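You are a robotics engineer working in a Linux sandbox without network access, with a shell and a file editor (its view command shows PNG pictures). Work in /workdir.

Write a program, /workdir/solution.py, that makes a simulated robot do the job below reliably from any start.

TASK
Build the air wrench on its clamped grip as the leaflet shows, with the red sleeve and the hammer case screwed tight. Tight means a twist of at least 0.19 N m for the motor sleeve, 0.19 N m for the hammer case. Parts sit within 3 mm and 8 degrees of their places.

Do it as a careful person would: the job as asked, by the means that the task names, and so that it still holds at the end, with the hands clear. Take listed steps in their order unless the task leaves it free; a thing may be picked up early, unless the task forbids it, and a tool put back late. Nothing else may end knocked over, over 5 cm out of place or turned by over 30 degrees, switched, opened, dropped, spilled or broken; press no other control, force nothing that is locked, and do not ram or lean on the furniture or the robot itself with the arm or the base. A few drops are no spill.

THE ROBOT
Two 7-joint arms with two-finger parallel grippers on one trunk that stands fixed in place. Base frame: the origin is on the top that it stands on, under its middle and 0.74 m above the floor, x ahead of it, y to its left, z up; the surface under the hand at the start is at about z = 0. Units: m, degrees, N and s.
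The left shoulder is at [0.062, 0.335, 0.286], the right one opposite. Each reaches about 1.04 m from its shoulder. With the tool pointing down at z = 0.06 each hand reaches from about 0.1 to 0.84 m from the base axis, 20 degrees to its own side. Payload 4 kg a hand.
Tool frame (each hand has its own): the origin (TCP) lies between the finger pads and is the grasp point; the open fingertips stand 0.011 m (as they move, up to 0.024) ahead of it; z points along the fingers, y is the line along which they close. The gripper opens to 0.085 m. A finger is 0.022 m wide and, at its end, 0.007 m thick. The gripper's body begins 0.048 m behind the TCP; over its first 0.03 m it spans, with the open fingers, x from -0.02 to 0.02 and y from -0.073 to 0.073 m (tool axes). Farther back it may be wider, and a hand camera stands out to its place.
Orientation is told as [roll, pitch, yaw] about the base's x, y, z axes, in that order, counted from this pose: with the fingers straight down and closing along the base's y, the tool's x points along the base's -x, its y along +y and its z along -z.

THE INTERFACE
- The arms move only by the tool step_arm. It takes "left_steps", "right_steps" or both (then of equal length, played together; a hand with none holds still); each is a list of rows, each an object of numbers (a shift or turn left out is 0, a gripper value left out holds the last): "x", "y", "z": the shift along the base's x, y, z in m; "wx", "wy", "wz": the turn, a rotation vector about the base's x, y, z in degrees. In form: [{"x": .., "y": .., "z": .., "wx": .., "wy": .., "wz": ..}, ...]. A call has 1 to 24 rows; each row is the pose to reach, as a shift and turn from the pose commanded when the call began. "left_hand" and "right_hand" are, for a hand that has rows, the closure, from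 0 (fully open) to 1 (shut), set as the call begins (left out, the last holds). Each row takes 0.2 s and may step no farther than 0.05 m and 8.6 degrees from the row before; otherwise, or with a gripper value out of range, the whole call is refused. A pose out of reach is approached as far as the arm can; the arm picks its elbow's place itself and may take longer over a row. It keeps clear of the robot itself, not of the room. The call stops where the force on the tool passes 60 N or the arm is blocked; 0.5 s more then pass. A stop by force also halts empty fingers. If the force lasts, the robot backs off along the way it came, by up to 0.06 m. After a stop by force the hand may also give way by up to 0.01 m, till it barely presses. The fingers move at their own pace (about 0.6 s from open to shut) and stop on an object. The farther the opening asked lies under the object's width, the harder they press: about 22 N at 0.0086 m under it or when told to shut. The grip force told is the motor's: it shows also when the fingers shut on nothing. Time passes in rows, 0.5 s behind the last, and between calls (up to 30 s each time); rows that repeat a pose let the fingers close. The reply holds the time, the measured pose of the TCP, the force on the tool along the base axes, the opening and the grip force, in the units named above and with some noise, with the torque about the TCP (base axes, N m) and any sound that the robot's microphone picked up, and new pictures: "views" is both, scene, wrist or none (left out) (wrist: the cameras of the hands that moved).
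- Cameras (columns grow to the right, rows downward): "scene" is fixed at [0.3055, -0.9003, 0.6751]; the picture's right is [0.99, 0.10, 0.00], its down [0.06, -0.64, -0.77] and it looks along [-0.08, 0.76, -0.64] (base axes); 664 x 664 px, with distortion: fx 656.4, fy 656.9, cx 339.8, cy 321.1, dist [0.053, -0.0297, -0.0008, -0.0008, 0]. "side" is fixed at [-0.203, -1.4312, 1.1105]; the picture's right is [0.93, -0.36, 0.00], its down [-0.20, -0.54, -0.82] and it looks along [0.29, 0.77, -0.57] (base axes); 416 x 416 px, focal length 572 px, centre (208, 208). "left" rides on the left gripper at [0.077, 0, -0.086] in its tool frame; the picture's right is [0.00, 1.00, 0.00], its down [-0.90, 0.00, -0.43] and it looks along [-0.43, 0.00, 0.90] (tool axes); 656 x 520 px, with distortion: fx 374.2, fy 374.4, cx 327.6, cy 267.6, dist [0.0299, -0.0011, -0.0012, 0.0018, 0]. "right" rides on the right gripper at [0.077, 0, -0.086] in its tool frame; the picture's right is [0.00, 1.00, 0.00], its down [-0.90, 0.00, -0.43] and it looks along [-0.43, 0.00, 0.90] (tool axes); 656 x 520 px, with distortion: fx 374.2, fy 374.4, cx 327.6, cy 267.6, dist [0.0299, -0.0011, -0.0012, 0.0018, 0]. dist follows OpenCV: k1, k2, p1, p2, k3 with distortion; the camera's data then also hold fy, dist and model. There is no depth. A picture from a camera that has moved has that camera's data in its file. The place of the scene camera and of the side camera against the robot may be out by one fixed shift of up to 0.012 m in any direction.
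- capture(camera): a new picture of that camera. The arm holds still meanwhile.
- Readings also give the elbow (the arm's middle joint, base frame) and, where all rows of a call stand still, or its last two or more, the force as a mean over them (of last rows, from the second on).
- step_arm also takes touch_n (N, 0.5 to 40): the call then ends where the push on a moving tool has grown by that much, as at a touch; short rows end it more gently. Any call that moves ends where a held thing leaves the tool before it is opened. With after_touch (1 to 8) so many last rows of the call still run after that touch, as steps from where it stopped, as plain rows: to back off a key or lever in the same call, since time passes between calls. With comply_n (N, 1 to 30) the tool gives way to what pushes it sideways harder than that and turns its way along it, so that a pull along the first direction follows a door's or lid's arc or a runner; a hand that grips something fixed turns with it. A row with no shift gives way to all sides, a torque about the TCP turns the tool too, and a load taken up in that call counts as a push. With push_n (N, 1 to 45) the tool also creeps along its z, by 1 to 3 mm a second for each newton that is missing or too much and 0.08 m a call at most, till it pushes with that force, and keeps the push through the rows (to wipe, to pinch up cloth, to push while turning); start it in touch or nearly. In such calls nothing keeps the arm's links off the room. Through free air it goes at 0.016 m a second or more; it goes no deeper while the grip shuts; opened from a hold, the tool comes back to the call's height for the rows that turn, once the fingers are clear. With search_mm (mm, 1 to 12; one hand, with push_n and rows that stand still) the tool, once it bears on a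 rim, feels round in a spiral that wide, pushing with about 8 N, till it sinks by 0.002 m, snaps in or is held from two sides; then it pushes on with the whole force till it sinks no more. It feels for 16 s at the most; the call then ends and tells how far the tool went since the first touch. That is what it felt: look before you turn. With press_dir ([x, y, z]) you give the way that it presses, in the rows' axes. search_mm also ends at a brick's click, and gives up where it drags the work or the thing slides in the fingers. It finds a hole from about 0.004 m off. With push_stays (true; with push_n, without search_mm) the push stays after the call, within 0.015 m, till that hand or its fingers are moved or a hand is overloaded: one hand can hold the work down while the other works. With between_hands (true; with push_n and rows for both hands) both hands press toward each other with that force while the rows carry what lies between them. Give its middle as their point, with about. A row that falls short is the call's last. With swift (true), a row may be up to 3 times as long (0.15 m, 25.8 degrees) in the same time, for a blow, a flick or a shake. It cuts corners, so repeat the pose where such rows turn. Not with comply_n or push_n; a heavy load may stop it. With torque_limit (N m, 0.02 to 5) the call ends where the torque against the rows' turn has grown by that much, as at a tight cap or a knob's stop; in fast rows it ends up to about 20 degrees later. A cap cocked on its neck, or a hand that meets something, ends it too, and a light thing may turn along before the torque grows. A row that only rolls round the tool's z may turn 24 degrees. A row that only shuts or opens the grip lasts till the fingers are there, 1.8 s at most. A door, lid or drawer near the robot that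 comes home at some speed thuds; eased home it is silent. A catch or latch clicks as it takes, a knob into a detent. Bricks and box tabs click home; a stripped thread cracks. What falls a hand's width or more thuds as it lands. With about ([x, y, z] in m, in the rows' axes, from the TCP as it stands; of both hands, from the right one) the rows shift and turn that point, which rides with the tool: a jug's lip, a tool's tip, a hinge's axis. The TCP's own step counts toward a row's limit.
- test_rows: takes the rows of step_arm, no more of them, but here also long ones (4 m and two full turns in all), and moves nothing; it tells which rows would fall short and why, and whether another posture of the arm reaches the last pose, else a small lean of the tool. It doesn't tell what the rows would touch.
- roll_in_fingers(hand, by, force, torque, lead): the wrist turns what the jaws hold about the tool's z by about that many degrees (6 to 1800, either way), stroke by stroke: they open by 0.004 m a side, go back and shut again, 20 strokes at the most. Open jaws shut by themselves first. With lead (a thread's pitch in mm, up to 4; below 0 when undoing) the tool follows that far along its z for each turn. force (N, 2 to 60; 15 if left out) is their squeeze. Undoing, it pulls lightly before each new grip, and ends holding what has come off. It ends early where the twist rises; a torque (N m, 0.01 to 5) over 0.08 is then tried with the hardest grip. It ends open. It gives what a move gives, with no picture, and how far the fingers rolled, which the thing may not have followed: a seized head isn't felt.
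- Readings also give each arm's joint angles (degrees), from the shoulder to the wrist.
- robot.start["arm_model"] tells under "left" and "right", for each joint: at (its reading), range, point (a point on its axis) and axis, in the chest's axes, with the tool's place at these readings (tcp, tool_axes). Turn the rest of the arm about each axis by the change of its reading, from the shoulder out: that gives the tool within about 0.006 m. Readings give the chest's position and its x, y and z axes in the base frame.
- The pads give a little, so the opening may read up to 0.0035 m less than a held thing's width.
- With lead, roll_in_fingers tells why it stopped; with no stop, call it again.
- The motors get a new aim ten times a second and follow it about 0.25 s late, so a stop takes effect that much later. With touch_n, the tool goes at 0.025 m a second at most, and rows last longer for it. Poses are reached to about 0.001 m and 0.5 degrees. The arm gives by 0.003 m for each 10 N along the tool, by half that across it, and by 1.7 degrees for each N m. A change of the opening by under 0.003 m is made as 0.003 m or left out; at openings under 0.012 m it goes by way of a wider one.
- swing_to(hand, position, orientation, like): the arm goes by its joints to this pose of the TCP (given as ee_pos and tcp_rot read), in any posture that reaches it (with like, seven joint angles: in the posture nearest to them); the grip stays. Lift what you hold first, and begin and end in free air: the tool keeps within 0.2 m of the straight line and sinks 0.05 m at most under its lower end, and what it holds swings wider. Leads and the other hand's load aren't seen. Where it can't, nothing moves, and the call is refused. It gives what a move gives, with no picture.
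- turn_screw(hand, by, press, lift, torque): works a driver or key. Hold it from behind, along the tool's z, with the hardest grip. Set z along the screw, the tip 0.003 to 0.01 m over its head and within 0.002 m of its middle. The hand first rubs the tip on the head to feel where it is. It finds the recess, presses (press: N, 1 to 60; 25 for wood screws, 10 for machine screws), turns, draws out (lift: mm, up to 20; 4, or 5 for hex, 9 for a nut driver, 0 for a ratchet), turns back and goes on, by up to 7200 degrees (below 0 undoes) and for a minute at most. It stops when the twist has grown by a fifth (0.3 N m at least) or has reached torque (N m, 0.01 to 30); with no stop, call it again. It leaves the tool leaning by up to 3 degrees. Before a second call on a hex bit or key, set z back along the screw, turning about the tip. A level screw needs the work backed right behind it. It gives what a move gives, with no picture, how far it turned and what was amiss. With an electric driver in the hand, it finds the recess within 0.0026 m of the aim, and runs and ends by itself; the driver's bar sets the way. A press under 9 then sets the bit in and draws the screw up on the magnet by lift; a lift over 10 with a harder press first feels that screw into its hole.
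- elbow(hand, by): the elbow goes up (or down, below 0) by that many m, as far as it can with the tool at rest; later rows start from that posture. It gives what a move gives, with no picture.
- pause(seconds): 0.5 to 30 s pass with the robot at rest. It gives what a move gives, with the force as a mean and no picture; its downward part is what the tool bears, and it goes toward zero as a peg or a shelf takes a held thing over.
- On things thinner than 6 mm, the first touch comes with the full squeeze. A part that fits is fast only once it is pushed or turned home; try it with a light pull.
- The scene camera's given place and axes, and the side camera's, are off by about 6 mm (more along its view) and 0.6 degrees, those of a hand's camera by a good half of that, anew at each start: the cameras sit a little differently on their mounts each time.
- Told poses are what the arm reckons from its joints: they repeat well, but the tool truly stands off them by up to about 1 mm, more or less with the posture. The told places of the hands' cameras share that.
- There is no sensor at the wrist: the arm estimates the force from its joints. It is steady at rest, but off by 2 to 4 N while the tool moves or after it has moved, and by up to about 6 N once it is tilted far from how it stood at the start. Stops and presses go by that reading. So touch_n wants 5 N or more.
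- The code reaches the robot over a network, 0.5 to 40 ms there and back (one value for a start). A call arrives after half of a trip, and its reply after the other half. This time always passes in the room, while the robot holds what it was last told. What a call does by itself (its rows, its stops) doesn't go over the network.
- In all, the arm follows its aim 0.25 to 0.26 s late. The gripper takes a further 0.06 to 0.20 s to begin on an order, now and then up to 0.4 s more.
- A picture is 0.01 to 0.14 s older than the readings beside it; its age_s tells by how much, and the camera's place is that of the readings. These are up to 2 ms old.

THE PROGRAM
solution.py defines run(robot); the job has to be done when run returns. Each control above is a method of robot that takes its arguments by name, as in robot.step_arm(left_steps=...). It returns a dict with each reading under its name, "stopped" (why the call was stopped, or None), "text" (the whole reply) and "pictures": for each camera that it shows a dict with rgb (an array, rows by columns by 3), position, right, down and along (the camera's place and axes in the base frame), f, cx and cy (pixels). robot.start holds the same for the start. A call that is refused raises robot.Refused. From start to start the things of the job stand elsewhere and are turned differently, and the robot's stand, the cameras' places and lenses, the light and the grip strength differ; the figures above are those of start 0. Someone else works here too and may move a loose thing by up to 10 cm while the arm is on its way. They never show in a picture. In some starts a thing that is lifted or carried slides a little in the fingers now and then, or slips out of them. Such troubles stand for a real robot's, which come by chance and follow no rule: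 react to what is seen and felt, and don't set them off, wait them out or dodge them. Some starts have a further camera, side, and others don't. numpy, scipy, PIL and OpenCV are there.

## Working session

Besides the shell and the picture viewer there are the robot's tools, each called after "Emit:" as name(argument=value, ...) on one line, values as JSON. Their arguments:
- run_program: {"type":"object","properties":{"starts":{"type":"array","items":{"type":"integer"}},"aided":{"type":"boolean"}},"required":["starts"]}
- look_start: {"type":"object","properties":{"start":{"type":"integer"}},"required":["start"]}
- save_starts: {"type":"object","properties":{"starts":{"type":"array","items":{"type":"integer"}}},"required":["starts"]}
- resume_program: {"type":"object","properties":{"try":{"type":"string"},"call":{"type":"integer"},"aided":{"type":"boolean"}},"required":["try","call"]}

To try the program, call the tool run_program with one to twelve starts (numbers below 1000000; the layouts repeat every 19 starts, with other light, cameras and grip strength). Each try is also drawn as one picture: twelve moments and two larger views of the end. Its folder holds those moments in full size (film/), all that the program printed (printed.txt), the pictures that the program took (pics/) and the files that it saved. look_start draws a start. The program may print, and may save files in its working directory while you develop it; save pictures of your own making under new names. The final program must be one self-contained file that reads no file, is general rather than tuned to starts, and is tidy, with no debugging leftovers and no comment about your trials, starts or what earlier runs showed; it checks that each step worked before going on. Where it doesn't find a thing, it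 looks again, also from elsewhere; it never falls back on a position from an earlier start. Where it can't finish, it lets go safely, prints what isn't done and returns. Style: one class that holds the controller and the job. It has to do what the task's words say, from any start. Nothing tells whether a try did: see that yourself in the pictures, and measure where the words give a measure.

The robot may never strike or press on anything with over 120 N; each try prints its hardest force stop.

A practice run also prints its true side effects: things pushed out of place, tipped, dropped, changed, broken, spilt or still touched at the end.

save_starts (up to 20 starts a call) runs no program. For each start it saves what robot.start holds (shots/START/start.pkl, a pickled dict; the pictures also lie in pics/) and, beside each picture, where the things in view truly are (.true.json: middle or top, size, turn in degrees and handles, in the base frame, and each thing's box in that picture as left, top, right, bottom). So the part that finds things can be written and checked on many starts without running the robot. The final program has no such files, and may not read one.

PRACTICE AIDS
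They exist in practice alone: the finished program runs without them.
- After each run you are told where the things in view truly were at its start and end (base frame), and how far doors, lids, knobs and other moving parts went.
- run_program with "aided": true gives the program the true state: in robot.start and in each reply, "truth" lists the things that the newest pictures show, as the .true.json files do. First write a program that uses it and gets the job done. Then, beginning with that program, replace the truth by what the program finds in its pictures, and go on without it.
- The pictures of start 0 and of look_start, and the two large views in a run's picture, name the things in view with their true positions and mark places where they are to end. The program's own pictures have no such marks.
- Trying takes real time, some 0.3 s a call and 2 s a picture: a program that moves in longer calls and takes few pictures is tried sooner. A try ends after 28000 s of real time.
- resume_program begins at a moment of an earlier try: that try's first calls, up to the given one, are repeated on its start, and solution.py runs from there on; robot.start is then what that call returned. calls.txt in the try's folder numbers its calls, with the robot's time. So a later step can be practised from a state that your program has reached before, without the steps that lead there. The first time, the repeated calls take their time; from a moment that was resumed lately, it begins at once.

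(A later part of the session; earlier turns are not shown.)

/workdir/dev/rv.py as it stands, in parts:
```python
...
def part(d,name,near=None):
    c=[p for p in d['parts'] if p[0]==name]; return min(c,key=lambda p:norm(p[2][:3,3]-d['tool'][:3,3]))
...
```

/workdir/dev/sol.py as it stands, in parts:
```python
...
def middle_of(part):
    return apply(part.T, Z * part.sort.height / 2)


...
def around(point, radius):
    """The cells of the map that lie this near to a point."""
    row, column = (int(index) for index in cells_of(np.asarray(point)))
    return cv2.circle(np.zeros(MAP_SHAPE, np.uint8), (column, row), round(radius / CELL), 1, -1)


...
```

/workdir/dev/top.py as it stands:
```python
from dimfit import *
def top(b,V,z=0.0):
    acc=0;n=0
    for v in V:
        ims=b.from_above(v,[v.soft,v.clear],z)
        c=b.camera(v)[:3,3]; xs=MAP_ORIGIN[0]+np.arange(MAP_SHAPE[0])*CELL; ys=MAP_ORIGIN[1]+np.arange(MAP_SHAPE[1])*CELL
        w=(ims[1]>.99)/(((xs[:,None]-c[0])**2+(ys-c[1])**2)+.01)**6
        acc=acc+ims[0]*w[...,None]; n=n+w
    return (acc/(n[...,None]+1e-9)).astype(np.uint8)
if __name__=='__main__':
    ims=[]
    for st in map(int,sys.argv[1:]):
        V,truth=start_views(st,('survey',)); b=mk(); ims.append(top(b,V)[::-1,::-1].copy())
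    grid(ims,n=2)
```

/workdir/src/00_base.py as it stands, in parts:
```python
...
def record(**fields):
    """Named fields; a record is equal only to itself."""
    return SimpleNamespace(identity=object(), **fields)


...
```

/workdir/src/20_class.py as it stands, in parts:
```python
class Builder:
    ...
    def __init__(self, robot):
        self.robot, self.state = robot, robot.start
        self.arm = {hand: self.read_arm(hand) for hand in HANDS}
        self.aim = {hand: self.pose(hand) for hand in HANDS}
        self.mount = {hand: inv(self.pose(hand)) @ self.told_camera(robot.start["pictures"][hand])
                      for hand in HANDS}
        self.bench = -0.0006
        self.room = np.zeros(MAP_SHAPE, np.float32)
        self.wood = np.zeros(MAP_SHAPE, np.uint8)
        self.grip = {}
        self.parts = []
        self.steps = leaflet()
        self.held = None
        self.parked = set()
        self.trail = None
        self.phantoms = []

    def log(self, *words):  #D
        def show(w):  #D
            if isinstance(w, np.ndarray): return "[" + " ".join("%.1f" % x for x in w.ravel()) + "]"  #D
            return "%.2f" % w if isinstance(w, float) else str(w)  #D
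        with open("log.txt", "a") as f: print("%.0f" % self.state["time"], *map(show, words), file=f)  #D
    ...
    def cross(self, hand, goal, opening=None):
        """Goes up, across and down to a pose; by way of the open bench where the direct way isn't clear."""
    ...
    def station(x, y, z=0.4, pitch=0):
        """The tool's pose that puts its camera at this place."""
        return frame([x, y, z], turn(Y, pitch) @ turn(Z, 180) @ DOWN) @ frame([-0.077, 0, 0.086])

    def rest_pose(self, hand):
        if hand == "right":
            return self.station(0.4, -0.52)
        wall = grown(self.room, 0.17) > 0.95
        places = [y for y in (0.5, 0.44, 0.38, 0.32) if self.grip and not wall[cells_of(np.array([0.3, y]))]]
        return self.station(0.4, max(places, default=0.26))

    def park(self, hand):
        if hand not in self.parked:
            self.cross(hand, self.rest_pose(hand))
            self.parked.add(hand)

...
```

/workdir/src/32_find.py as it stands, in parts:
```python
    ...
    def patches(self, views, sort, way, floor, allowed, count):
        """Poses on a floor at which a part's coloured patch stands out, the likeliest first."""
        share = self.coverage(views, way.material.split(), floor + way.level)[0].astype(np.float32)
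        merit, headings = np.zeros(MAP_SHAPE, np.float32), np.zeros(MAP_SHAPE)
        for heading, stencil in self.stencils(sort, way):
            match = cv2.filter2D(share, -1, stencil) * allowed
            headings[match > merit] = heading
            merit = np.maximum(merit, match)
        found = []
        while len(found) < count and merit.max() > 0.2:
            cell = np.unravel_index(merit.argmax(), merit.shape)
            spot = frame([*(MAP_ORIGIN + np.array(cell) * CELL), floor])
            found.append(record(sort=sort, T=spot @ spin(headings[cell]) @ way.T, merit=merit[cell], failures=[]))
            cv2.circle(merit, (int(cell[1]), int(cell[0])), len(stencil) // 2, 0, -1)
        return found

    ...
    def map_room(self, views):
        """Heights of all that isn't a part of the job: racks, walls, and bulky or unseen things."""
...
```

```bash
        screens = self.stack("left")
        if part.sort is VANE and part.T[2, 2] > 0.98 and self.wood[cells_of(part.T[:3, 3])]:
            screens.append((record(tubes=[tube(100, -10, 20)]), frame([*part.T[:2, 3], 0])))
        return screens

    def settle(self, part, views, span, turns, loose=False):
        """Fits a part's place and heading, and if loose its height and lean; the pose and its score."""
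        sort, screens = part.sort, self.screens_for(part)
        trials = [self.align(sort, turned(part.T, turn(Z, degrees), middle_of(part)), views, span,
                             max(span / 12, 0.4 * MM), screens) for degrees in turns]
        spread = [0.003, 0.003, 0.002 * loose, 5 * loose, 5 * loose, 5 * (len(turns) > 1)]
        T, _ = self.fit(sort, max(trials, key=lambda trial: trial[1])[0], views, spread, screens=screens)
        return T, self.score(sort, T, views, screens)

    @staticmethod
    def turns_for(part, within):
        """The turns about the vertical to try for a part whose heading is known within so many degrees."""
        if abs(part.T[2, 2]) > 0.995:
            period = part.sort.period
            return [turn_ for turn_ in wrap(np.arange(18) * period / 18, period) if abs(turn_) <= within] if period else [0]
        return [turn_ for turn_ in range(0, 360, 4) if abs(wrap(turn_, 180)) <= within]

    def floors(self, sort, way, everywhere):
        """The levels on which a part may rest, each with its area of the map."""
        work = relief(apply(self.grip["left"], GRIP.skin))
        bench = (self.bench, (self.room == 0) & (work == 0))
        if sort is VANE and way.ring:
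            return [(self.bench + 0.003, self.wood)] + [bench] * everywhere
        if way in sort.leanings:
            bench = (self.bench, (self.room < 0.03) & (work < 0.02))
        return [bench] + [(self.bench + 0.02, self.wood), (self.bench + 0.007, (work > 0) & (work < 0.009))] * everywhere

    def candidates(self, sort, ways, views, area, count, everywhere):
        found = []
        for way in ways:
            for floor, allowed in self.floors(sort, way, everywhere):
                for part in self.patches(views, sort, way, floor, area * allowed, count) if (area * allowed).any() else []:
                    showing = self.views_of(views, middle_of(part))
                    if len(showing) > everywhere:
                        loose = way in sort.leanings
                        span = 0.006 + 0.1 * sort.height * (not way.ring)
                        part.T, score = self.settle(part, showing, span, self.turns_for(part, 90 if way.ring else 12), loose)
                        part.score = score - 0.05 * loose
                        found.append(part)
        return found

    def find_grip(self, views):
        """The grip's pose, from its blue plate and then from its edges."""
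        blue = (self.coverage(views, ["blue"], 0.007)[0] > 0.5).astype(np.uint8)
        best = (None, 0.12)
        for blob in cv2.findContours(grown(blue, 0.006), cv2.RETR_EXTERNAL, cv2.CHAIN_APPROX_SIMPLE)[0]:
            box = cv2.boxPoints(cv2.minAreaRect(blob))[:, ::-1] * CELL + MAP_ORIGIN
            short, long = sorted((box[1] - box[0], box[2] - box[1]), key=norm)
            if norm(short) > 0.07 and 0.13 < norm(long) < 0.3:
                for end, degrees in product((0, 180), range(-6, 7)):
                    T = frame([*box.mean(0), 0.001]) @ spin(bearing_of(long) + end) @ frame([-0.052, 0, 0])
                    trial = self.align(GRIP, T @ spin(degrees), self.views_of(views, T[:3, 3]), 0.02, 0.001)
                    best = max(best, trial, key=lambda pair: pair[1])
        return best[0]

    def map_room(self, views):
        """Heights of all that isn't a part of the job: racks, walls, and bulky or unseen things."""
        share, seen = self.coverage(views, ["bench"], 0.005)
        taken = share * seen < 0.5
        taken[grown(relief(apply(self.grip["left"], GRIP.skin)) > 0, 0.012) > 0] = False
        for points in map(points_of, self.parts):
            taken[grown(relief(points) > 0, 0.012 + 0.25 * points[:, 2].max()) > 0] = False
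        wood = opened(self.coverage(views, ["wood"], 0.02)[0] > 0.5, 0.002)
        self.wood = opened(1 - opened(1 - wood, 0.014), 0.012)
        for part in self.parts:
            if part.sort is BRONZE:
                self.wood[around(middle_of(part), 0.029) > 0] = 0
        self.wood = opened(self.wood, 0.01)
        large = grown(opened(taken, 0.05), 0.03) & taken
        bulky = large | grown(opened(self.wood, 0.036), 0.004)
        wall = opened(self.coverage(views, ["wall"], 0.0)[0] > 0.5, 0.012) & bulky
        slope = 1.8 * CELL * cv2.distanceTransform(large, cv2.DIST_L2, 3)
        self.room = np.max([0.012 * (opened(taken, 0.002) & grown(self.wood, 0.02)), 0.021 * self.wood,
                            bulky * np.minimum(0.08 + slope, 0.3), wall]
                           + [around(ball, ball[3]) * (ball[2] + ball[3]) for ball in STAND], 0).astype(np.float32)

    def wanted(self):
        """The sorts that are still to be built in and whose place isn't known."""
        sorts = [step.sort for step in self.steps if not step.done]
        for part in self.parts + [self.held] * bool(self.held):
            if part.sort in sorts:
                sorts.remove(part.sort)
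        return sorts

    def admit(self, found, least):
        """Adds those candidates to the parts that are wanted, well borne out, and not in another's place."""
        for part in sorted(found, key=lambda part: -part.score - 0.3 * part.merit):
            refuted = sum(phantom.sort is part.sort and norm(middle_of(phantom) - middle_of(part)) < 0.004
                          and abs(phantom.T[:3, 2] @ part.T[:3, 2]) > 0.98 for phantom in self.phantoms) > 1
            if (part.sort in self.wanted() and part.score > least and part.merit > 0.3 and not refuted
                    and not any(overlap(part, other) for other in self.parts)):
                self.parts.append(part)
                if self.trail is not None: self.log("  FOUND", part.sort.name, part.score, part.merit, middle_of(part) / MM, math.degrees(math.acos(np.clip(part.T[2, 2], -1, 1))))  #D

    def find_parts(self, views, area, tumbled=False):
        """Looks for the wanted sorts in an area: as they usually rest, or in every way if they may have tumbled."""
        area = area * (grown(self.room, 0.012) < 0.05)
        for sort in KINDS:
            found = []
            rounds = [(sort.ways, 0.33), (sort.leanings, 0.22)] if tumbled else [(sort.usual, 0.22)]
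            for ways, least in rounds:
                if sort in self.wanted():
                    free = area * (relief(np.vstack([np.zeros((1, 3)), *map(points_of, self.parts)])) == 0)
                    spare = 1 if sort.radius > 0.015 or tumbled else 4
                    found += self.candidates(sort, ways, views, free, self.wanted().count(sort) + spare, tumbled)
                    self.admit(found, least)

'''
open(p,'w').write(t)
E
cat > src/40_plan.py <<'E'
    # ------------------------------------------------------------- planning

    def stack(self, hand):
        """The grip and what is built on it, as this hand sees their places."""
        grip = self.grip[hand]
        return [(GRIP, grip)] + [(step.sort, grip @ step.seat) for step in self.steps if step.done]

    def heights(self, without=None, work=None):
        """The map of heights, without one part; work stands in for the grip and what is built on it."""
        if work is None:
            work = self.stack("left") if self.grip else []
        points = [points_of(part) for part in self.parts if part is not without]
        return np.maximum(self.room, relief(np.vstack([np.zeros((1, 3))] + points + [apply(T, b.skin) for b, T in work])))

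    @staticmethod
    def obstacles(heights, floor=0.0):
        """The heights over a floor, with growing margins (mm) around them."""
        heights = heights * (heights > floor + 0.003)
        maps = {margin: grown(heights, margin * MM) for margin in (0, 2, 5, 10, 18)}
        return record(maps=maps, coarse=cv2.dilate(maps[18], np.ones((41, 41), np.uint8)), floor=floor)

    @staticmethod
    def crowding(tools, fingers, obstacles):
        """How far each pose leans and how little room it leaves, coming from above; infinite where there is none."""
        lean = np.degrees(np.arccos(np.clip(-tools[:, 2, 2], -1, 1)))
        skew = abs(tools[:, 2, 1])
        cost = np.where((lean < 57) & (skew < 0.52), lean / 15 - 0.8 * tools[:, 2, 0] + 8 * skew, np.inf)
        for points, penalties in ((fingers, {0: np.inf, 2: 3, 5: 1.5, 10: 0.4}), (HAND_SKIN, {5: np.inf, 10: 2, 18: 0.7})):
            live = np.flatnonzero(np.isfinite(cost))
            placed = apply(tools[live], points)
            cells = cells_of(placed)
            for margin, penalty in penalties.items():
                under = obstacles.maps[margin][cells]
                least = np.where((under > 0) | (points is HAND_SKIN), under + 0.6 * margin * MM, obstacles.floor - 0.001)
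                cost[live[(placed[..., 2] < least).any(1)]] += penalty
        return cost

    def strain(self, hand, tools, cost, obstacles):
        """Adds how hard the arm reaches each pose, and one above it; infinite where it can't."""
        idle = other_than(hand)
        idle = self.links(idle, self.postures(idle, self.rest_pose(idle)[None])[0])[0]
        cost = cost.copy()
        for height in (0.1, 0):
            live = np.isfinite(cost)
            if live.any():
                joints, spare = self.postures(hand, shifted(tools[live], Z * height))
                links = self.links(hand, joints)
                apart = norm(links[:, :, None] - idle, axis=3).min((1, 2))
                low = (links[:, :10, 2] - 0.05 < obstacles.coarse[cells_of(links[:, :10])]).any(1)
                cost[live] += np.where((spare < 4) | (apart < 0.12) | low, np.inf, abs(joints[:, 6]) / 600
                                       + np.maximum(0, 25 - spare) / 25 + np.maximum(0, 0.18 - apart) * 40)
        return cost

    @staticmethod
    def way_out(tools):
        """The steepest direction in which the jaws come off a part."""
        return unit(Z - tools[..., :3, 1] * tools[..., 2:3, 1])

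    def tools_for(self, part, T, grip, chosen, floor):
        """Tool poses for some grasps of a hold, with the fingertips over the floor; and which of them grip well."""
        tip = fingertip(grip.width)
        tools = T @ frame(grip.centre, grip.R[chosen])
        along = np.clip(grip.grasps[chosen, 2] * MM + np.clip(tools[:, 2, 0] / 0.7, -1, 1) * 0.006, -0.0085, 0.0085)
        tools = tools @ frame(np.c_[along, 0 * along, 0 * along + grip.depth - tip])
        lowest = (tools[:, 2, 3] + tip * tools[:, 2, 2] - 0.011 * abs(tools[:, 2, 0])
                  - (grip.width / 2 + 0.014) * abs(tools[:, 2, 1]))
        out = self.way_out(tools)
        tools = shifted(tools, out * (np.maximum(0, floor + 0.0008 - lowest) / out[:, 2].clip(0.1))[:, None])
        centre = apply(inv(tools), apply(T, grip.centre)[None])[:, 0]
        bite = np.minimum(tip - centre[:, 2], 0.011 - abs(centre[:, 0]))
        body = np.vstack([finger_skin(grip.width + 0.006, grip.width)[::2], HAND_SKIN[HAND_SKIN[:, 2] > -0.065]])
        fouls = inside(part.sort.tubes, apply(inv(T) @ tools, body)).any(1)
        return tools, (bite > -0.0005) & ~fouls

    def picks(self, part, obstacles, holds, penalty):
        """The ways to take a part, the easiest first; penalty tells the extra cost of each pitch."""
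        sort, found = part.sort, []
        poses = [part.T] + [part.T @ frame(Z * sort.height, turn(Y, 180))] * sort.reversible
        for T, grip in product(poses, holds):
            extra = penalty(abs(grip.grasps[:, 1])) + abs(grip.grasps[:, 2]) / 6
            chosen = np.flatnonzero(np.isfinite(extra) & (T[2, :3] @ grip.R[..., 2].T < -0.54)
                                    & (abs(T[2, :3] @ grip.R[..., 1].T) < 0.52))
            if not len(chosen):
                continue
            tools, sound = self.tools_for(part, T, grip, chosen, points_of(part)[:, 2].min())
            openings = np.clip(grip.width + np.array([0.013, 0.008, 0.0045]), 0.013, 0.085)
            costs = np.array([self.crowding(tools, finger_skin(opening, grip.width), obstacles) + tightness
                              for opening, tightness in zip(openings, (0, 0.8, 2))])
            overhang = norm((apply(T, grip.centre) - middle_of(part))[:2]) / 0.008
            base = np.where(sound, costs.min(0) + extra[chosen] + overhang, np.inf)
            for hand in HANDS:
                cost = self.strain(hand, tools, base, obstacles) + 0.2 * (hand in self.parked)
                for failed_hand, R in part.failures:
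                    cost += 4 * (failed_hand == hand) * (np.einsum("nij,ij->n", tools[:, :3, :3], R) > 2.8)
                found += [record(hand=hand, T=inv(tools[k]) @ T, offset=inv(part.T) @ tools[k], hold=grip,
                                 grasp=grip.grasps[chosen[k]], opening=openings[costs[:, k].argmin()],
                                 cost=cost[k], target=None) for k in np.flatnonzero(np.isfinite(cost))]
        return sorted(found, key=lambda pick: pick.cost)

    def best_seat(self, held, step, obstacles):
        """Of the turns in which a held part may go in, the easiest: its cost and the turn."""
        turns = spin(np.arange(0, 360, step.sort.period or 10))
        local = shifted(step.seat, Z * (step.free - step.seat[2, 3])) @ turns @ inv(held.T)
        across = np.degrees(np.arccos(np.clip(abs(local[:, 0, 1]), 0, 1)))
        fits = (across < step.across + 3) & (norm(local[:, :2, 3], axis=1) >= step.outside)
        tools = self.grip[held.hand] @ local
        width = held.hold.width
        cost = self.crowding(tools, finger_skin(width + 0.008, width), obstacles) + across / 30 * (step.across < 90)
        cost = self.strain(held.hand, tools, np.where(fits, cost, np.inf), obstacles)
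        return cost.min(), turns[cost.argmin()]

    def direct_pick(self, part, step, scene):
        """The easiest pick from which the part can go straight in, if there is one."""
        seats, best = {}, record(cost=np.inf)
        for pick in self.picks(part, scene.bench, step.sort.holds[:1],
                               lambda pitch: np.where(np.isin(pitch, step.pitches), 0, np.inf)):
            if pick.cost < best.cost and not (step.lead and pick.grasp[2]):
                key = pick.hand, pick.grasp[0] % (step.sort.period or 10), *pick.grasp[1:]
                if key not in seats:
                    seats[key] = self.best_seat(pick, step, scene.grip)[0]
                pick.cost += seats[key]
                best = min(best, pick, key=lambda option: option.cost)
        return best if np.isfinite(best.cost) else None

    def free_places(self, held, sort, way, obstacles):
        """Poses in which a held part can be set down on the open bench, the easiest first."""
        hand, width = held.hand, held.hold.width
        room = cv2.distanceTransform((obstacles.maps[0] == 0).astype(np.uint8), cv2.DIST_L2, 3) * CELL
        spots = np.mgrid[0.12:0.56:0.02, -0.46:0.47:0.02].reshape(2, -1).T
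        room = room[cells_of(spots)] - norm(apply(way.T, sort.skin)[:, :2], axis=1).max()
        reach, to_work = (norm(spots - point[:2], axis=1) for point in (self.arm[hand].shoulder, self.grip[hand][:, 3]))
        merit = 30 * np.minimum(room, 0.07) - 6 * np.maximum(abs(reach - 0.42), 0.08) - 3 * abs(to_work - 0.17)
        merit[(room < 0.012) | (to_work < 0.11)] = -np.inf
        rolled = way.T @ spin(np.arange(0, 360, 360 if way.ring else 5 if sort.rolls else 180))
        skews = abs((rolled @ inv(held.T))[:, 2, 1])
        rolled = rolled[skews < skews.min() + 0.02]
        poses, merits = [], []
        while len(merits) < 8 and np.isfinite(merit.max()):
            spot = spots[merit.argmax()]
            poses.append(np.vstack([frame([*spot, self.bench]) @ spin(yaw) @ rolled for yaw in range(0, 360, 20)]))
            merits.append(np.full(len(poses[-1]), merit.max()))
            merit[norm(spots - spot, axis=1) < 0.07] = -np.inf
        if not poses:
            return []
        poses = np.vstack(poses)
        tools = poses @ inv(held.T)
        cost = self.crowding(tools, finger_skin(min(0.085, width + 0.008), width), obstacles) - np.concatenate(merits)
        cost = self.strain(hand, tools, cost, obstacles)
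        return [record(sort=sort, T=poses[k], failures=[]) for k in np.argsort(cost) if np.isfinite(cost[k])]

    @staticmethod
    def stations(sort):
        """The ways in which a part is set down, from the nearest to its seat to the farthest."""
        return [min(ways, key=lambda way: way.tilt) for tilt in (0, 90, 180)
                for ways in [[way for way in sort.ways if abs(way.tilt - tilt) < 30]] if ways]

    def transfer(self, part, way, scene, serves):
        """A pick that takes a part to rest in this way on the open bench, at a place that serves."""
        tried = set()
        for pick in self.picks(part, scene.bench, part.sort.holds, lambda pitch: np.where(
                abs(pitch - way.tilt) < 56, abs(pitch - way.tilt) / 15, np.inf)):
            key = pick.hand, pick.hold.identity, pick.grasp[1]
            if len(tried) < 8 and key not in tried:
                tried.add(key)
                pick.target = next(filter(serves, self.free_places(pick, part.sort, way, scene.open)[:40:5]), None)
                if pick.target:
                    return pick
        return None

    def plan(self, part, step, scene, stops):
        """A pick after which the part goes in with so many stops on the bench; its target is the first stop."""
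        if not stops:
            return self.direct_pick(part, step, scene)
        later = record(bench=scene.open, open=scene.open, grip=scene.grip)
        return self.transfer(part, self.stations(part.sort)[stops - 1], scene,
                             lambda target: self.plan(target, step, later, stops - 1))

    def scene_for(self, part):
        heights = self.heights(part)
        return record(bench=self.obstacles(heights, points_of(part)[:, 2].min()), open=self.obstacles(heights, self.bench),
                      grip=self.obstacles(self.heights(part, self.stack("left")[:1]) * self.off_axis()))

    def off_axis(self):
        """The map's cells that the work doesn't cover."""
        return 1 - around(self.grip["left"][:3, 3], 0.033)

    def best_plan(self, part, step):
        """The plan with the fewest stops, unless one more stop is much easier."""
        scene, best = self.scene_for(part), None
        for stops in range(len(self.stations(part.sort)) + 1):
            if best and best.cost < 8 + 3 * stops:
                break
            pick = self.plan(part, step, scene, stops)
            if pick:
                pick.cost += 3 * stops
                best = pick if not best or pick.cost < best.cost else best
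        return best

    def clearing(self, part):
        """A pick that takes a part out of the way, if there is one."""
        scene = self.scene_for(part)
        return next(filter(None, (self.transfer(part, way, scene, bool) for way in self.stations(part.sort))), None)

E
cat > src/50_job.py <<'E'
    # ------------------------------------------------------- getting to know

    def survey(self):
        """Pictures of the whole bench, by one hand after the other."""
        views = []
        for hand in sorted(HANDS, key=lambda hand: abs(self.aim[hand][1, 3])):
            self.park(hand)
        for hand, (outer, inner) in (("left", (0.26, 0.03)), ("right", (-0.42, -0.2))):
            for x, y, pitch in ((0.51, outer, -20), (0.51, inner, -20), (0.34, inner, 0), (0.34, outer, 0)):
                self.travel(hand, self.station(x, y, pitch=pitch), 0.085 if self.width(hand) < 0.08 else None)
                views.append(self.look(hand))
        return views

    def calibrate(self, hand, grip):
        """Looks at the grip from three rolls of the hand, to fit both its place and the camera's mount."""
        outward = bearing_of(grip[:3, 3] - self.arm[hand].shoulder) + 180
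        views = []
        for roll in (-110, 0, 110):
            self.travel(hand, frame(grip[:3, 3] + [0, 0, 0.14], turn(Z, outward + roll) @ DOWN))
            views.append(self.look(hand))
        grip, residual = self.fit_mount(hand, views, grip)
        self.log("calibrated", hand, grip[:3, 3] / MM, rotvec(grip[:3, :3]), residual)  #D
        if residual > 1.0:
            raise InterruptedError(f"the {hand} camera can't make out the grip")
        self.grip[hand] = frame(grip[:3, 3]) @ spin(bearing_of(grip[:3, 0]))

    def take_stock(self, views):
        self.parts = []
        self.map_room(views)
        self.room[self.room < 0.03] = 0
        self.find_parts(views, around(self.grip["left"][:3, 3], 0.62))
        self.map_room(views)
        self.log("stock", [sort.name for sort in self.wanted()])  #D

    def get_ready(self):
        views = self.survey()
        grip = self.find_grip(views)
        if grip is None:
            raise InterruptedError("the grip is not to be seen")
        self.grip = {hand: grip for hand in HANDS}
        self.take_stock(views)
        for hand in ("right", "left"):
            self.calibrate(hand, grip)
        self.take_stock(views)
        return True

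    def look_around(self, spot):
        """Views of a spot on the bench from two or three sides."""
        yaws, leans = np.array(list(product(range(0, 360, 20), (0, 15, 30, -15)))).T
        tools = frame([*spot[:2], 0], turn(Z, yaws) @ turn(Y, leans) @ DOWN) @ frame([0, 0, -0.2])
        obstacles = self.obstacles(self.heights() + 0.02)
        cost = self.crowding(tools, finger_skin(0.085, 0.085), obstacles)
        costs = {hand: self.strain(hand, tools, cost, obstacles) + 0.5 * (hand in self.parked) for hand in HANDS}
        hand = min(HANDS, key=lambda hand: np.sort(costs[hand])[:24].clip(None, 9).sum())
        cost, eyes, views = costs[hand], (tools @ self.mount[hand])[:, :3, 3], []
        while len(views) < 3 and np.isfinite(cost.min()):
            best = cost.argmin()
            cost[norm(eyes - eyes[best], axis=1) < 0.09] = np.inf
            self.travel(hand, tools[best], 0.085 if self.width(hand) < 0.08 else None)
            views.append(self.look(hand))
        return views

    def seek(self, needed):
        """Looks for what is missing where it was last, and for a needed sort on all of the bench."""
        start = self.grip["left"][:3, 3] if self.trail is None else self.trail
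        spots = np.mgrid[0.14:0.7:0.17, -0.6:0.61:0.17].reshape(2, -1).T
        spots = sorted(spots[self.room[cells_of(spots)] < 0.2], key=lambda spot: norm(spot - start[:2]))
        for spot in [start] + spots:
            self.log("SEEK", [sort.name for sort in self.wanted()], np.array(spot) / MM)  #D
            views = self.look_around(spot)
            if views:
                self.verify(views)
                self.find_parts(views, around(spot, 0.19), tumbled=True)
            if needed not in self.wanted() or any(part.sort is needed for part in self.parts):
                break
        self.trail = None

    def verify(self, views):
        """Strikes off the parts that these views show not to be where they were."""
        for part in list(self.parts):
            middle = middle_of(part)
            others = [(p.sort, p.T) for p in self.parts if p is not part] + self.stack("left")
            showing = [view for view in self.views_of(views, middle)
                       if not any(hidden(body.tubes, apply(inv(T), [middle]), apply(inv(T), self.camera(view)[:3, 3]))[0]
                                  for body, T in others)]
            if len(showing) > 1:
                T, score = self.settle(part, showing, 0.002, self.turns_for(part, 4))
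                if score < 0.15:
                    self.log("  GONE", part.sort.name, score, middle / MM)  #D
                    self.parts.remove(part)

    # -------------------------------------------------------------- picking

    def refresh(self, hand, part):
        """Measures a part again from close by."""
        view = self.look(hand)
        T, score = self.settle(part, [view], 0.004, self.turns_for(part, 10))
        if score < 0.3 and part.sort.period and abs(part.T[2, 2]) > 0.995:
            T, score = max((T, score), self.settle(part, [view], 0.004, self.turns_for(part, 90)), key=lambda pair: pair[1])
        self.log("  seen", part.sort.name, score, (T[:3, 3] - part.T[:3, 3]) / MM, rotvec(T[:3, :3] @ part.T[:3, :3].T))  #D
        if score < 0.17:
            self.parts.remove(part)
            self.phantoms.append(part)
            self.trail = middle_of(part)
            raise InterruptedError(f"the {part.sort.name} is not where it was")
        twist, part.T = rotvec(T[:3, :3] @ part.T[:3, :3].T), T
        if norm(twist) > 15:
            raise InterruptedError(f"the {part.sort.name} is turned")

    def take(self, part, pick):
        """Closes in on a part, grips it and lifts it."""
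        hand, sort, width = pick.hand, part.sort, pick.hold.width
        tool = part.T @ pick.offset
        out = self.way_out(tool)
        tips = apply(tool, finger_skin(pick.opening, width))
        above = (points_of(part) @ out).max() - (tips @ out).min() + 0.004
        grazes = tips[:, 2].min() < points_of(part)[:, 2].min() + 0.0015
        part.failures.append((hand, tool[:3, :3]))
        self.travel(hand, shifted(tool, out * above + Z * 0.022), pick.opening)
        self.refresh(hand, part)
        tool = part.T @ pick.offset
        self.move(hand, shifted(tool, out * above), 0.01)
        self.trim(hand, shifted(tool, out * above), 0.0006)
        touched = self.nudge(hand, -out * (above - 0.003 * grazes), stride=0.005, touch_n=10)
        if grazes and not touched and self.nudge(hand, -out * 0.006, stride=0.001, touch_n=7):
            self.nudge(hand, out * 0.0005)
        self.log("  at", (self.pose(hand)[:3, 3] - tool[:3, 3]) / MM, grazes, touched)  #D
        if (self.pose(hand)[:3, 3] - tool[:3, 3]) @ out > 0.003:
            self.trail = middle_of(part)
            raise InterruptedError(f"the fingers met something at the {sort.name}")
        self.nudge(hand, 0, opening=0)
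        slack = inv(self.pose(hand)) @ tool
        T = frame(slack[:3, 3] * [1, 0, 1], turn(Y, rotvec(slack[:3, :3])[1])) @ pick.T
        self.log("  shut", self.width(hand) / MM, slack[:3, 3] / MM, np.array(self.state[hand + "_ft_force"]))  #D
        self.parts.remove(part)
        self.held = record(hand=hand, sort=sort, T=T, hold=pick.hold, width=width)
        if abs(self.width(hand) - width) > 0.0025:
            self.phantoms.append(part)
        self.check_hold()
        if self.nudge(hand, Z * 0.03, stride=0.005, touch_n=20):
            self.phantoms.append(part)
            self.nudge(hand, Z * (tool[2, 3] - self.aim[hand][2, 3]))
            self.let_go()
            self.trail = middle_of(part)
            raise InterruptedError(f"the {sort.name} doesn't come up")

    def let_go(self):
        held, self.held = self.held, None
        self.nudge(held.hand, 0, opening=max(0.013, held.width + 0.008))

    def measure_held(self, view):
        """Finds out whether the part has slid or pivoted in the fingers."""
        held, sort = self.held, self.held.sort
        if not sort.sides:
            return
        T, axes = view.tool @ held.T, view.tool[:3, :3]
        pivot, roll = apply(T, held.hold.centre), 1 if sort.period else 0
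        best = self.fit(sort, T, [view], [0.0004, 0.0002, 0.0004, 0.1, 0.7, roll], axes=axes)[0]
        least = self.score(sort, best, [view]) + 0.05
        self.log("  held", least - 0.05)  #D
        down = unit(-Z + axes[:, 1] * axes[2, 1])
        for slide, degrees in product((0, 0.002, 0.004, 0.007), (0, -5, 5, -10, 10, -16, 16)):
            trial = shifted(turned(T, turn(axes[:, 1], degrees), pivot), down * slide)
            trial = self.fit(sort, trial, [view], [0.0005, 0.0002, 0.0015, 0.1, 3, roll], (3, 2, 1.5), axes)[0]
            score = self.score(sort, trial, [view]) - 0.002 * abs(degrees)
            if score > least:
                least, held.T = score, inv(view.tool) @ trial
                best = trial  #D
        if least > self.score(sort, best, [view]) - 0.04 and not np.allclose(view.tool @ held.T, T): self.log("  SLID", least, axes.T @ (apply(best, held.hold.centre) - pivot) / MM, axes.T @ rotvec(best[:3, :3] @ T[:3, :3].T))  #D

    def set_down(self, target):
        hand = self.held.hand
        self.travel(hand, shifted(target.T @ inv(self.held.T), Z * 0.035))
        self.measure_held(self.look(hand))
        tool = target.T @ inv(self.held.T)
        self.move(hand, shifted(tool, Z * 0.01), 0.01)
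        touched = self.nudge(hand, -Z * 0.016, stride=0.0015, touch_n=7)
        self.log("  down", touched, (self.pose(hand)[:3, 3] - tool[:3, 3]) / MM, np.array(self.state[hand + "_ft_force"]))  #D
        self.let_go()
        self.parts.append(target)
        self.nudge(hand, Z * (points_of(target)[:, 2].max() + 0.005), stride=0.012)

    def put_away(self):
        """Sets what the hand holds down on the open bench."""
        held, obstacles = self.held, self.obstacles(self.heights(), self.bench)
        for way in self.stations(held.sort):
            for target in self.free_places(held, held.sort, way, obstacles)[:1]:
                self.set_down(target)
                return
        raise RuntimeError(f"there is no place for the {held.sort.name}")

    def choose(self, step):
        """The part to take next and how: one for this step, or else one that is in its way."""
        if self.trail is not None or not any(part.sort is step.sort for part in self.parts):
            self.seek(step.sort)
        parts = [part for part in self.parts if part.sort is step.sort]
        if not parts:
            raise RuntimeError(f"the {step.sort.name} is nowhere to be seen")
        options = [(part, pick) for part in parts for pick in [self.best_plan(part, step)] if pick]
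        if options:
            return min(options, key=lambda option: option[1].cost)
        places = np.array([*map(middle_of, parts), self.grip["left"][:3, 3]])[:, :2]
        nearness = [(norm(middle_of(part)[:2] - places, axis=1).min(), part) for part in self.parts if part not in parts]
        for distance, part in sorted(nearness, key=lambda pair: pair[0]):
            pick = distance < 0.16 and self.clearing(part)
            if pick:
                return part, pick
        self.parts.remove(parts[0])
        self.phantoms.append(parts[0])
        self.trail = middle_of(parts[0])
        raise InterruptedError(f"the {step.sort.name} can't be reached")

    def make_room(self):
        """Moves off a part that the growing work would shut in; whether there is none left."""
        grip = self.grip["left"]
        for part in self.parts:
            if norm((middle_of(part) - grip[:3, 3])[:2]) < 0.1 + part.sort.radius:
                last = max(k for k, step in enumerate(self.steps) if step.sort is part.sort)
                work = [(GRIP, grip)] + [(step.sort, grip @ step.seat) for step in self.steps[:last]]
                picks = self.picks(part, self.obstacles(self.heights(part, work), self.bench), part.sort.holds[:1], np.zeros_like)
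                pick = (not picks or picks[0].cost > 3) and self.clearing(part)
                if pick:
                    self.carry_out(part, pick, None)
                    return False
        return True

    # ------------------------------------------------------------- building

    def level(self):
        """How high the held part stands in the grip's frame."""
        return (inv(self.grip[self.held.hand]) @ self.pose(self.held.hand) @ self.held.T)[2, 3]

    def sight(self, view, step):
        """Measures the part that the next one goes into; how far it stands from where it was taken to be."""
        host, grip = step.host, self.grip[view.hand]
        body, T = (host.sort, grip @ host.seat) if host else (GRIP, grip)
        screens = [pair for pair in self.stack(view.hand) if not np.allclose(pair[1], T)]
        screens.append((self.held.sort, view.tool @ self.held.T))
        found, match = self.fit(body, T, [view], [0.001, 0.001, 0, 0, 0, 3 * step.rides], screens=screens)
        self.log("  sight", match, (found[:3, 3] - T[:3, 3]) / MM, rotvec(found[:3, :3] @ T[:3, :3].T))  #D
        if match < 0.25:
            return np.zeros(3)
        if step.rides:
            for other in self.steps:
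                if other is host or other.rides and other.host is host:
                    other.seat = spin(rotvec(found[:3, :3] @ T[:3, :3].T)[2]) @ other.seat
        return found[:3, 3] - T[:3, 3]

    def feel(self, hand):
        """Presses down and feels round for the way in."""
        self.state = self.robot.step_arm(**{hand + "_steps": [{"z": 0.0}] * 3}, push_n=10, search_mm=2.5,
                                         press_dir=[0, 0, -1])
        self.aim[hand] = self.pose(hand)
        self.log("  search", self.level() / MM, self.state["stopped"], self.state["text"][-100:])  #D
        self.check_hold()

    def feed(self, step, seat):
        """Lowers the held part into its place, feeling for the way where it meets an edge; whether it got there."""
        hand = self.held.hand
        tool = shifted(seat, Z * (step.entry - step.seat[2, 3])) @ inv(self.held.T)
        self.move(hand, shifted(tool, Z * 0.006), 0.008)
        self.trim(hand, tool, 0.0003)
        for twist in (0, 0, 4, -8) if step.sort.period else (0, 0, 0):
            if twist:
                self.move(hand, shifted(turned(self.aim[hand], turn(Z, twist), seat[:3, 3]), Z * 0.002))
            touched = self.nudge(hand, -Z * (self.level() - step.free + 0.004 * step.bears), stride=0.003, touch_n=8)
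            self.log("  in", touched, self.level() / MM, "want", step.free / MM, (self.pose(hand)[:2, 3] - tool[:2, 3]) / MM, np.array(self.state[hand + "_ft_force"]))  #D
            if self.level() > step.free + 0.0025:
                self.look(hand)  #D
                self.feel(hand)
            if self.level() < step.free + 0.0025:
                if not step.bears and self.level() < step.free - 0.001:
                    self.nudge(hand, Z * (step.free - self.level()), stride=0.003)
                return True
        return False

    def screw(self, step):
        """Screws the held part down; whether the twist rose to a good deal more than is asked."""
        hand, self.held = self.held.hand, None
        for _ in range(4):
            self.state = self.robot.roll_in_fingers(hand=hand, by=1800, force=15, torque=TIGHT, lead=step.lead)
            self.aim[hand] = self.pose(hand)
            self.log("  screw", self.pose(hand)[2, 3] / MM, self.state["stopped"], self.state["text"][-150:].replace("\n", " "))  #D
            if "torque asked for" in (self.state["stopped"] or ""):
                return True
        return False

    def proud(self, hand, step):
        """How far a part that was let go stands over its seat, as the camera shows it; None if it isn't seen."""
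        view, seat = self.look(hand), self.grip[hand] @ step.seat
        rises = np.arange(-2, 32) * MM
        scores = np.array([self.align(step.sort, shifted(seat, Z * rise), [view], 0.0008, 0.0004, self.stack(hand))[1]
                           for rise in rises])
        seated = scores[:5].max()
        self.log("  check", seated, rises[scores[:5].argmax()] / MM, "else", scores[6:].max(), rises[6 + scores[6:].argmax()] / MM)  #D
        if scores.max() > seated + 0.08 and scores.max() > 0.2:
            return rises[scores.argmax()]
        return 0.0 if seated > 0.12 else None

    def press(self, hand, step, rise):
        """Presses a part home with the fingertips; how far its top then stands over where it belongs."""
        sort, grip = step.sort, self.grip[hand]
        opening = max(0.0, sort.holds[0].width - 0.011)
        top = (grip @ step.seat)[2, 3] + sort.height + fingertip(opening)
        tool = self.aim[hand]
        self.move(hand, frame([*tool[:2, 3], top + rise + 0.015], tool[:3, :3]), 0.01, opening)
        self.nudge(hand, -Z * (rise + 0.018), stride=0.002, touch_n=8)
        excess = self.pose(hand)[2, 3] - top
        self.log("  PRESS", rise / MM, excess / MM)  #D
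        self.nudge(hand, Z * 0.04, stride=0.012)
        return excess

    def insert(self, step):
        """Builds the held part in, and sees that it sits."""
        held, hand, sort = self.held, self.held.hand, step.sort
        obstacles = self.obstacles(self.heights(None, self.stack("left")[:1]) * self.off_axis())
        symmetry = self.best_seat(held, step, obstacles)[1]
        for _ in range(2):
            hover = shifted(self.grip[hand] @ step.seat @ symmetry, Z * (step.entry + 0.025 - step.seat[2, 3]))
            self.travel(hand, hover @ inv(held.T))
            view = self.look(hand)
            self.measure_held(view)
            offset = self.sight(view, step)
            if self.feed(step, shifted(self.grip[hand] @ step.seat @ symmetry, offset)):
                break
            self.nudge(hand, Z * (step.entry + 0.025 - self.level()), stride=0.004)
        else:
            raise InterruptedError(f"the {sort.name} doesn't go in")
        if not step.lead:
            self.let_go()
        elif not self.screw(step):
            raise RuntimeError(f"the {sort.name} doesn't come tight")
        top = (self.grip[hand] @ step.seat)[2, 3] + sort.height
        self.nudge(hand, Z * max(0.02, top + 0.06 - self.aim[hand][2, 3]), stride=0.012)
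        self.nudge(hand, 0, opening=max(0.05, self.width(hand)))
        rise = self.proud(hand, step)
        if rise and step.pitches == (0,) and not step.lead:
            self.press(hand, step, rise)
        step.done = True

    def carry_out(self, part, pick, step):
        self.log("PICK", part.sort.name, math.degrees(math.acos(np.clip(part.T[2, 2], -1, 1))), middle_of(part) / MM, pick.hand, pick.hold.width / MM, pick.grasp, pick.cost, pick.opening / MM, pick.target and middle_of(pick.target) / MM)  #D
        self.take(part, pick)
        if pick.target:
            self.set_down(pick.target)
        else:
            self.insert(step)

    def advance(self, step):
        """One pick towards a step; whether the step is done."""
        self.carry_out(*self.choose(step), step)
        return step.done

    def recover(self):
        """After a mishap: the hand goes up, and puts down what it still holds."""
        for hand in HANDS:
            if hand not in self.parked:
                holds = self.held and self.held.hand == hand
                if not holds and self.width(hand) < 0.08:
                    self.robot.step_arm(**{hand + "_steps": [{"z": 0.0}], hand + "_hand": max(0.0, 0.85 - self.width(hand) / 0.085)})
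                self.nudge(hand, Z * 0.04, stride=0.01)
        if self.held:
            self.put_away()

    def persist(self, action, attempts):
        """Repeats an action, recovering from each mishap, till it tells that it is done."""
        mishap = None
        for _ in range(attempts):
            try:
                if mishap:
                    self.recover()
                    mishap = None
                if action():
                    return
            except InterruptedError as trouble:
                mishap = trouble
                self.log("MISHAP", mishap)  #D
                print("Trying again:", mishap)
        raise RuntimeError(str(mishap or "no attempt led anywhere"))

    def withdraw(self):
        for hand in sorted(HANDS, key=lambda hand: hand in self.parked):
            self.park(hand)
        return True

    def build(self):
        try:
            self.persist(self.get_ready, 3)
            self.persist(self.make_room, 12)
            for step in self.steps:
                self.persist(lambda: self.advance(step), 16)
        except RuntimeError as reason:
            self.log("FAILED", reason)  #D
            print(f"Gave up: {reason}. Not built in:", ", ".join(step.sort.name for step in self.steps if not step.done))
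        try:
            self.persist(lambda: self.put_away() if self.held else self.withdraw(), 4)
        except RuntimeError as reason:
            print("The hands are not clear:", reason)


def run(robot):
    Builder(robot).build()
E
sed -i 's/^HANDS = ("left", "right")/HANDS = ("left", "right")\nTIGHT = 0.3  # N m; the job asks for 0.19/' src/00_base.py
cd dev && python3 build.py && cat > plantest.py <<'E'
from top import *
import time
class FakeRobot:
    def __init__(s,st): s.start=pickle.load(open(f'../shots/{st}/start.pkl','rb'))
def setup(st):
    V,truth=start_views(st,('survey',)); b=Builder(FakeRobot(st)); b.mount={h:N0.copy() for h in HANDS}; b.log=lambda *a:None
    g=b.find_grip(V); b.grip={h:g for h in HANDS}; b.take_stock(V); return b
if __name__=='__main__':
  for st in map(int,sys.argv[1:]):
    t0=time.time(); b=setup(st); o='%.0fs %s'%(time.time()-t0,[k.name for k in b.wanted()]); t0=time.time()
    def co(p,k,s):
        global o
        if k.target or k.cost>3: o+=' | %s %s w%d p%d s%d %.1f%s'%(p.sort.name[:4],k.hand[0],k.hold.width*1e3,k.grasp[1],k.grasp[2],k.cost,'>%d'%np.degrees(np.arccos(k.target.T[2,2].clip(-1,1))) if k.target else '')
        b.parts.remove(p)
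        if k.target: b.parts.append(k.target)
        else: s.done=True
    b.carry_out=co
    while not b.make_room(): pass
    o+=' ||'
    for s in b.steps:
        try:
            for _ in range(6):
                if b.advance(s): break
            else: o+=' LOOP'; s.done=True
        except Exception as e:
            if not isinstance(e,(InterruptedError,RuntimeError)): raise
            o+=' | NONE '+s.sort.name; s.done=True; b.trail=None
    print(st,'%.0fs'%(time.time()-t0),o,flush=True)
E
(python3 plantest.py 0 1 2 3 4 5 & python3 plantest.py 6 7 8 9 10 11; wait) 2>&1 | tail -40
```

```text
Still running in the background as job /tmp/bash_jobs.1000/df0f59d75493 (pid 3695).
```

```bash
sleep 120; cat /tmp/bash_jobs.1000/df0f59d75493/stdout; ps aux | grep plantest | head
```

```text
agent     3837  0.0  0.0   4320  2640 ?        S    14:08   0:00 grep plantest
```

```bash
pkill -INT -f plantest.py; sleep 2; cat /tmp/bash_jobs.1000/df0f59d75493/stdout | cut -c1-400
```

```text
    self.cross(hand, self.rest_pose(hand))
    ~~~~~~~~~~^^^^^^^^^^^^^^^^^^^^^^^^^^^^
  File "/workdir/dev/sol.py", line 672, in cross
    self.swing(hand, ends[1])
    ~~~~~~~~~~^^^^^^^^^^^^^^^
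  File "/workdir/dev/sol.py", line 629, in swing
    except self.robot.Refused as refusal:
           ^^^^^^^^^^^^^^^^^^
AttributeError: 'FakeRobot' object has no attribute 'Refused'
9 102s 8s [] | bush l w18 p0 s8 2.1>0 || | bron r w52 p-15 s0 5.9>0 | roto l w12 p0 s0 4.0 | slee l w60 p-55 s0 11.1>0 | anvi r w20 p-90 s0 5.8>96 | anvi r w20 p-90 s0 5.6>96 | anvi r w20 p-90 s0 5.6>96 | anvi r w20 p-90 s0 5.6>96 | anvi r w20 p-90 s0 5.6>96 | anvi r w20 p-90 s0 5.6>96 LOOP | case r w54 p45 s0 11.3>0
Traceback (most recent call last):
  File "/workdir/dev/plantest.py", line 23, in <module>
    if b.advance(s): break
       ~~~~~~~~~^^^
  File "/workdir/dev/sol.py", line 1653, in advance
    self.carry_out(*self.choose(step), step)
                    ~~~~~~~~~~~^^^^^^
  File "/workdir/dev/sol.py", line 1501, in choose
    options = [(part, pick) for part in parts for pick in [self.best_plan(part, step)] if pick]
                                                           ~~~~~~~~~~~~~~^^^^^^^^^^^^
  File "/workdir/dev/sol.py", line 1292, in best_plan
    pick = self.plan(part, step, scene, stops)
  File "/workdir/dev/sol.py", line 1272, in plan
    return self.direct_pick(part, step, scene)
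           ~~~~~~~~~~~~~~~~^^^^^^^^^^^^^^^^^^^
  File "/workdir/dev/sol.py", line 1219, in direct_pick
    seats[key] = self.best_seat(pick, step, scene.grip)[0]
                 ~~~~~~~~~~~~~~^^^^^^^^^^^^^^^^^^^^^^^^
  File "/workdir/dev/sol.py", line 1208, in best_seat
    cost = self.strain(held.hand, tools, np.where(fits, cost, np.inf), obstacles)
  File "/workdir/dev/sol.py", line 1140, in strain
    idle = self.links(idle, self.postures(idle, self.rest_pose(idle)[None])[0])[0]
                                                ~~~~~~~~~~~~~~^^^^^^
  File "/workdir/dev/sol.py", line 688, in rest_pose
    wall = grown(self.room, 0.17) > 0.95
           ~~~~~^^^^^^^^^^^^^^^^^
  File "/workdir/dev/sol.py", line 416, in grown
    return cv2.dilate(layer, cv2.getStructuringElement(cv2.MORPH_ELLIPSE, (size, size)))
           ~~~~~~~~~~^^^^^^^^^^^^^^^^^^^^^^^^^^^^^^^^^^^^^^^^^^^^^^^^^^^^^^^^^^^^^^^^^^^
KeyboardInterrupt
```

```bash
cd /workdir && python3 - <<'E'
def sub(p,a,b):
    t=open(p).read(); assert a in t,(p,a); open(p,'w').write(t.replace(a,b))
t=open('src/20_class.py').read()
a=t.index("    def rest_pose"); b=t.index("    def park")
t=t[:a]+t[b:]
t=t.replace("self.cross(hand, self.rest_pose(hand))","self.cross(hand, self.rest[hand])")
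t=t.replace("        self.parked = set()\n","        self.rest = {\"left\": self.station(0.4, 0.26), \"right\": self.station(0.4, -0.52)}\n        self.parked = set()\n",1)
open('src/20_class.py','w').write(t)
sub('src/40_plan.py',"self.rest_pose(idle)[None]","self.rest[idle][None]")
sub('src/50_job.py','''        self.map_room(views)
        self.log("stock"''','''        self.map_room(views)
        places = [y for y in (0.5, 0.44, 0.38, 0.32) if (self.room * around([0.3, y], 0.17)).max() < 0.95]
        self.rest["left"] = self.station(0.4, max(places, default=0.26))
        self.parked.discard("left")
        self.log("stock"''')
sub('src/40_plan.py',"record(sort=sort, T=poses[k], failures=[])","record(sort=sort, T=poses[k], failures=[], laid_out=True)")
sub('src/32_find.py',"merit=merit[cell], failures=[]))","merit=merit[cell],\n                                failures=[], laid_out=False))")
sub('src/40_plan.py',"if best and best.cost < 8 + 3 * stops:","if best and (best.cost < 8 + 3 * stops or part.laid_out and len(part.failures) < 2):")
sub('src/50_job.py',"if norm((middle_of(part) - grip[:3, 3])[:2]) < 0.1 + part.sort.radius:","if norm((middle_of(part) - grip[:3, 3])[:2]) < 0.1 + part.sort.radius and not part.laid_out:")
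sub('dev/plantest.py',"    b.carry_out=co\n","    b.carry_out=co; b.seek=lambda s:None\n")
E
cd dev; python3 build.py;  (timeout 400 python3 plantest.py 0 1 2 3 4 5 & timeout 400 python3 plantest.py 6 7 8 9 10 11; wait) 2>&1 | tail -40
```

```text
6 6s 9s [] | spri l w16 p0 s8 2.5>0 || | slee l w60 p-90 s0 6.2>89 | slee r w60 p55 s0 9.6>0 | pin l w8 p0 s8 3.3 | anvi r w7 p105 s0 7.5>96 | anvi l w20 p55 s0 10.8 | case l w54 p-55 s0 13.9>0
0 6s 9s [] || | bron r w52 p0 s8 3.0 | allo l w52 p-15 s0 5.2>0 | pin l w8 p15 s0 4.9>0 | anvi l w20 p-50 s0 10.4 | case r w54 p55 s0 10.7>0
1 5s 8s [] || | slee r w60 p-55 s0 13.2>0 | pin r w8 p0 s8 5.4 | anvi r w20 p-105 s0 6.0>96 | anvi l w20 p50 s0 9.9 | case l w55 p-105 s0 9.3>94 | case r w54 p55 s0 10.8>0
7 6s 9s [] | pin l w8 p0 s0 1.3>0 || | allo r w52 p-15 s0 5.6>0 | slee l w60 p-55 s0 9.0>0 | anvi r w20 p90 s0 5.8>96 | anvi l w20 p50 s0 11.2 | case l w54 p-55 s0 12.8>0
8 5s 8s [] || | slee r w60 p55 s0 9.5>0 | anvi l w20 p-90 s0 6.3>96 | anvi r w20 p-45 s8 16.5 | case r w54 p55 s0 10.7>0
2 6s 8s [] || | bear r w28 p15 s0 5.1>0 | slee l w60 p-45 s0 9.9>0 | anvi r w7 p-90 s8 10.0>96 | anvi l w20 p55 s0 11.4 | case r w54 p-50 s0 11.8>0
3 4s 8s [] || | slee l w60 p-50 s0 8.9>0 | anvi l w20 p-120 s0 8.7>96 | anvi r w20 p-45 s0 13.1 | case r w54 p55 s0 10.7>0
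9 5s 8s [] | bush l w18 p0 s8 2.1>0 || | bron r w52 p-15 s0 5.9>0 | roto l w12 p0 s0 4.0 | slee l w60 p-55 s0 11.1>0 | anvi r w20 p-90 s0 5.8>96 | anvi l w20 p55 s0 11.4 | case r w54 p45 s0 11.3>0
4 6s 8s [] || | allo r w52 p15 s-8 7.2>0 | slee r w60 p45 s0 9.9>0 | pin r w8 p0 s0 3.3 | anvi l w20 p-90 s0 5.6>96 | anvi l w20 p-55 s0 10.9 | case r w54 p-90 s0 7.7>94 | case l w54 p55 s0 10.7>0
10 8s 8s [] | slee r w60 p55 s-8 17.5>0 || | allo r w52 p0 s0 4.5 | bear r w28 p15 s0 4.9>0 | pin l w8 p15 s0 4.8>0 | anvi l w20 p90 s0 5.8>96 | anvi l w20 p55 s0 10.3 | case l w54 p-40 s0 9.8>0
11 4s 8s [] || | cyli r w52 p0 s0 3.5 | slee l w60 p55 s0 9.7>0 | anvi l w20 p-45 s0 10.7 | case r w54 p-55 s0 10.5>0
5 8s 8s ['sleeve'] | spri l w16 p0 s-8 2.0>0 || | vane r w3 p0 s-4 5.6 | bear r w28 p-15 s0 6.5>0 | NONE sleeve | pin r w8 p-30 s0 7.8>0 | anvi l w20 p-55 s0 9.2 | case l w54 p-40 s0 10.7>0
```

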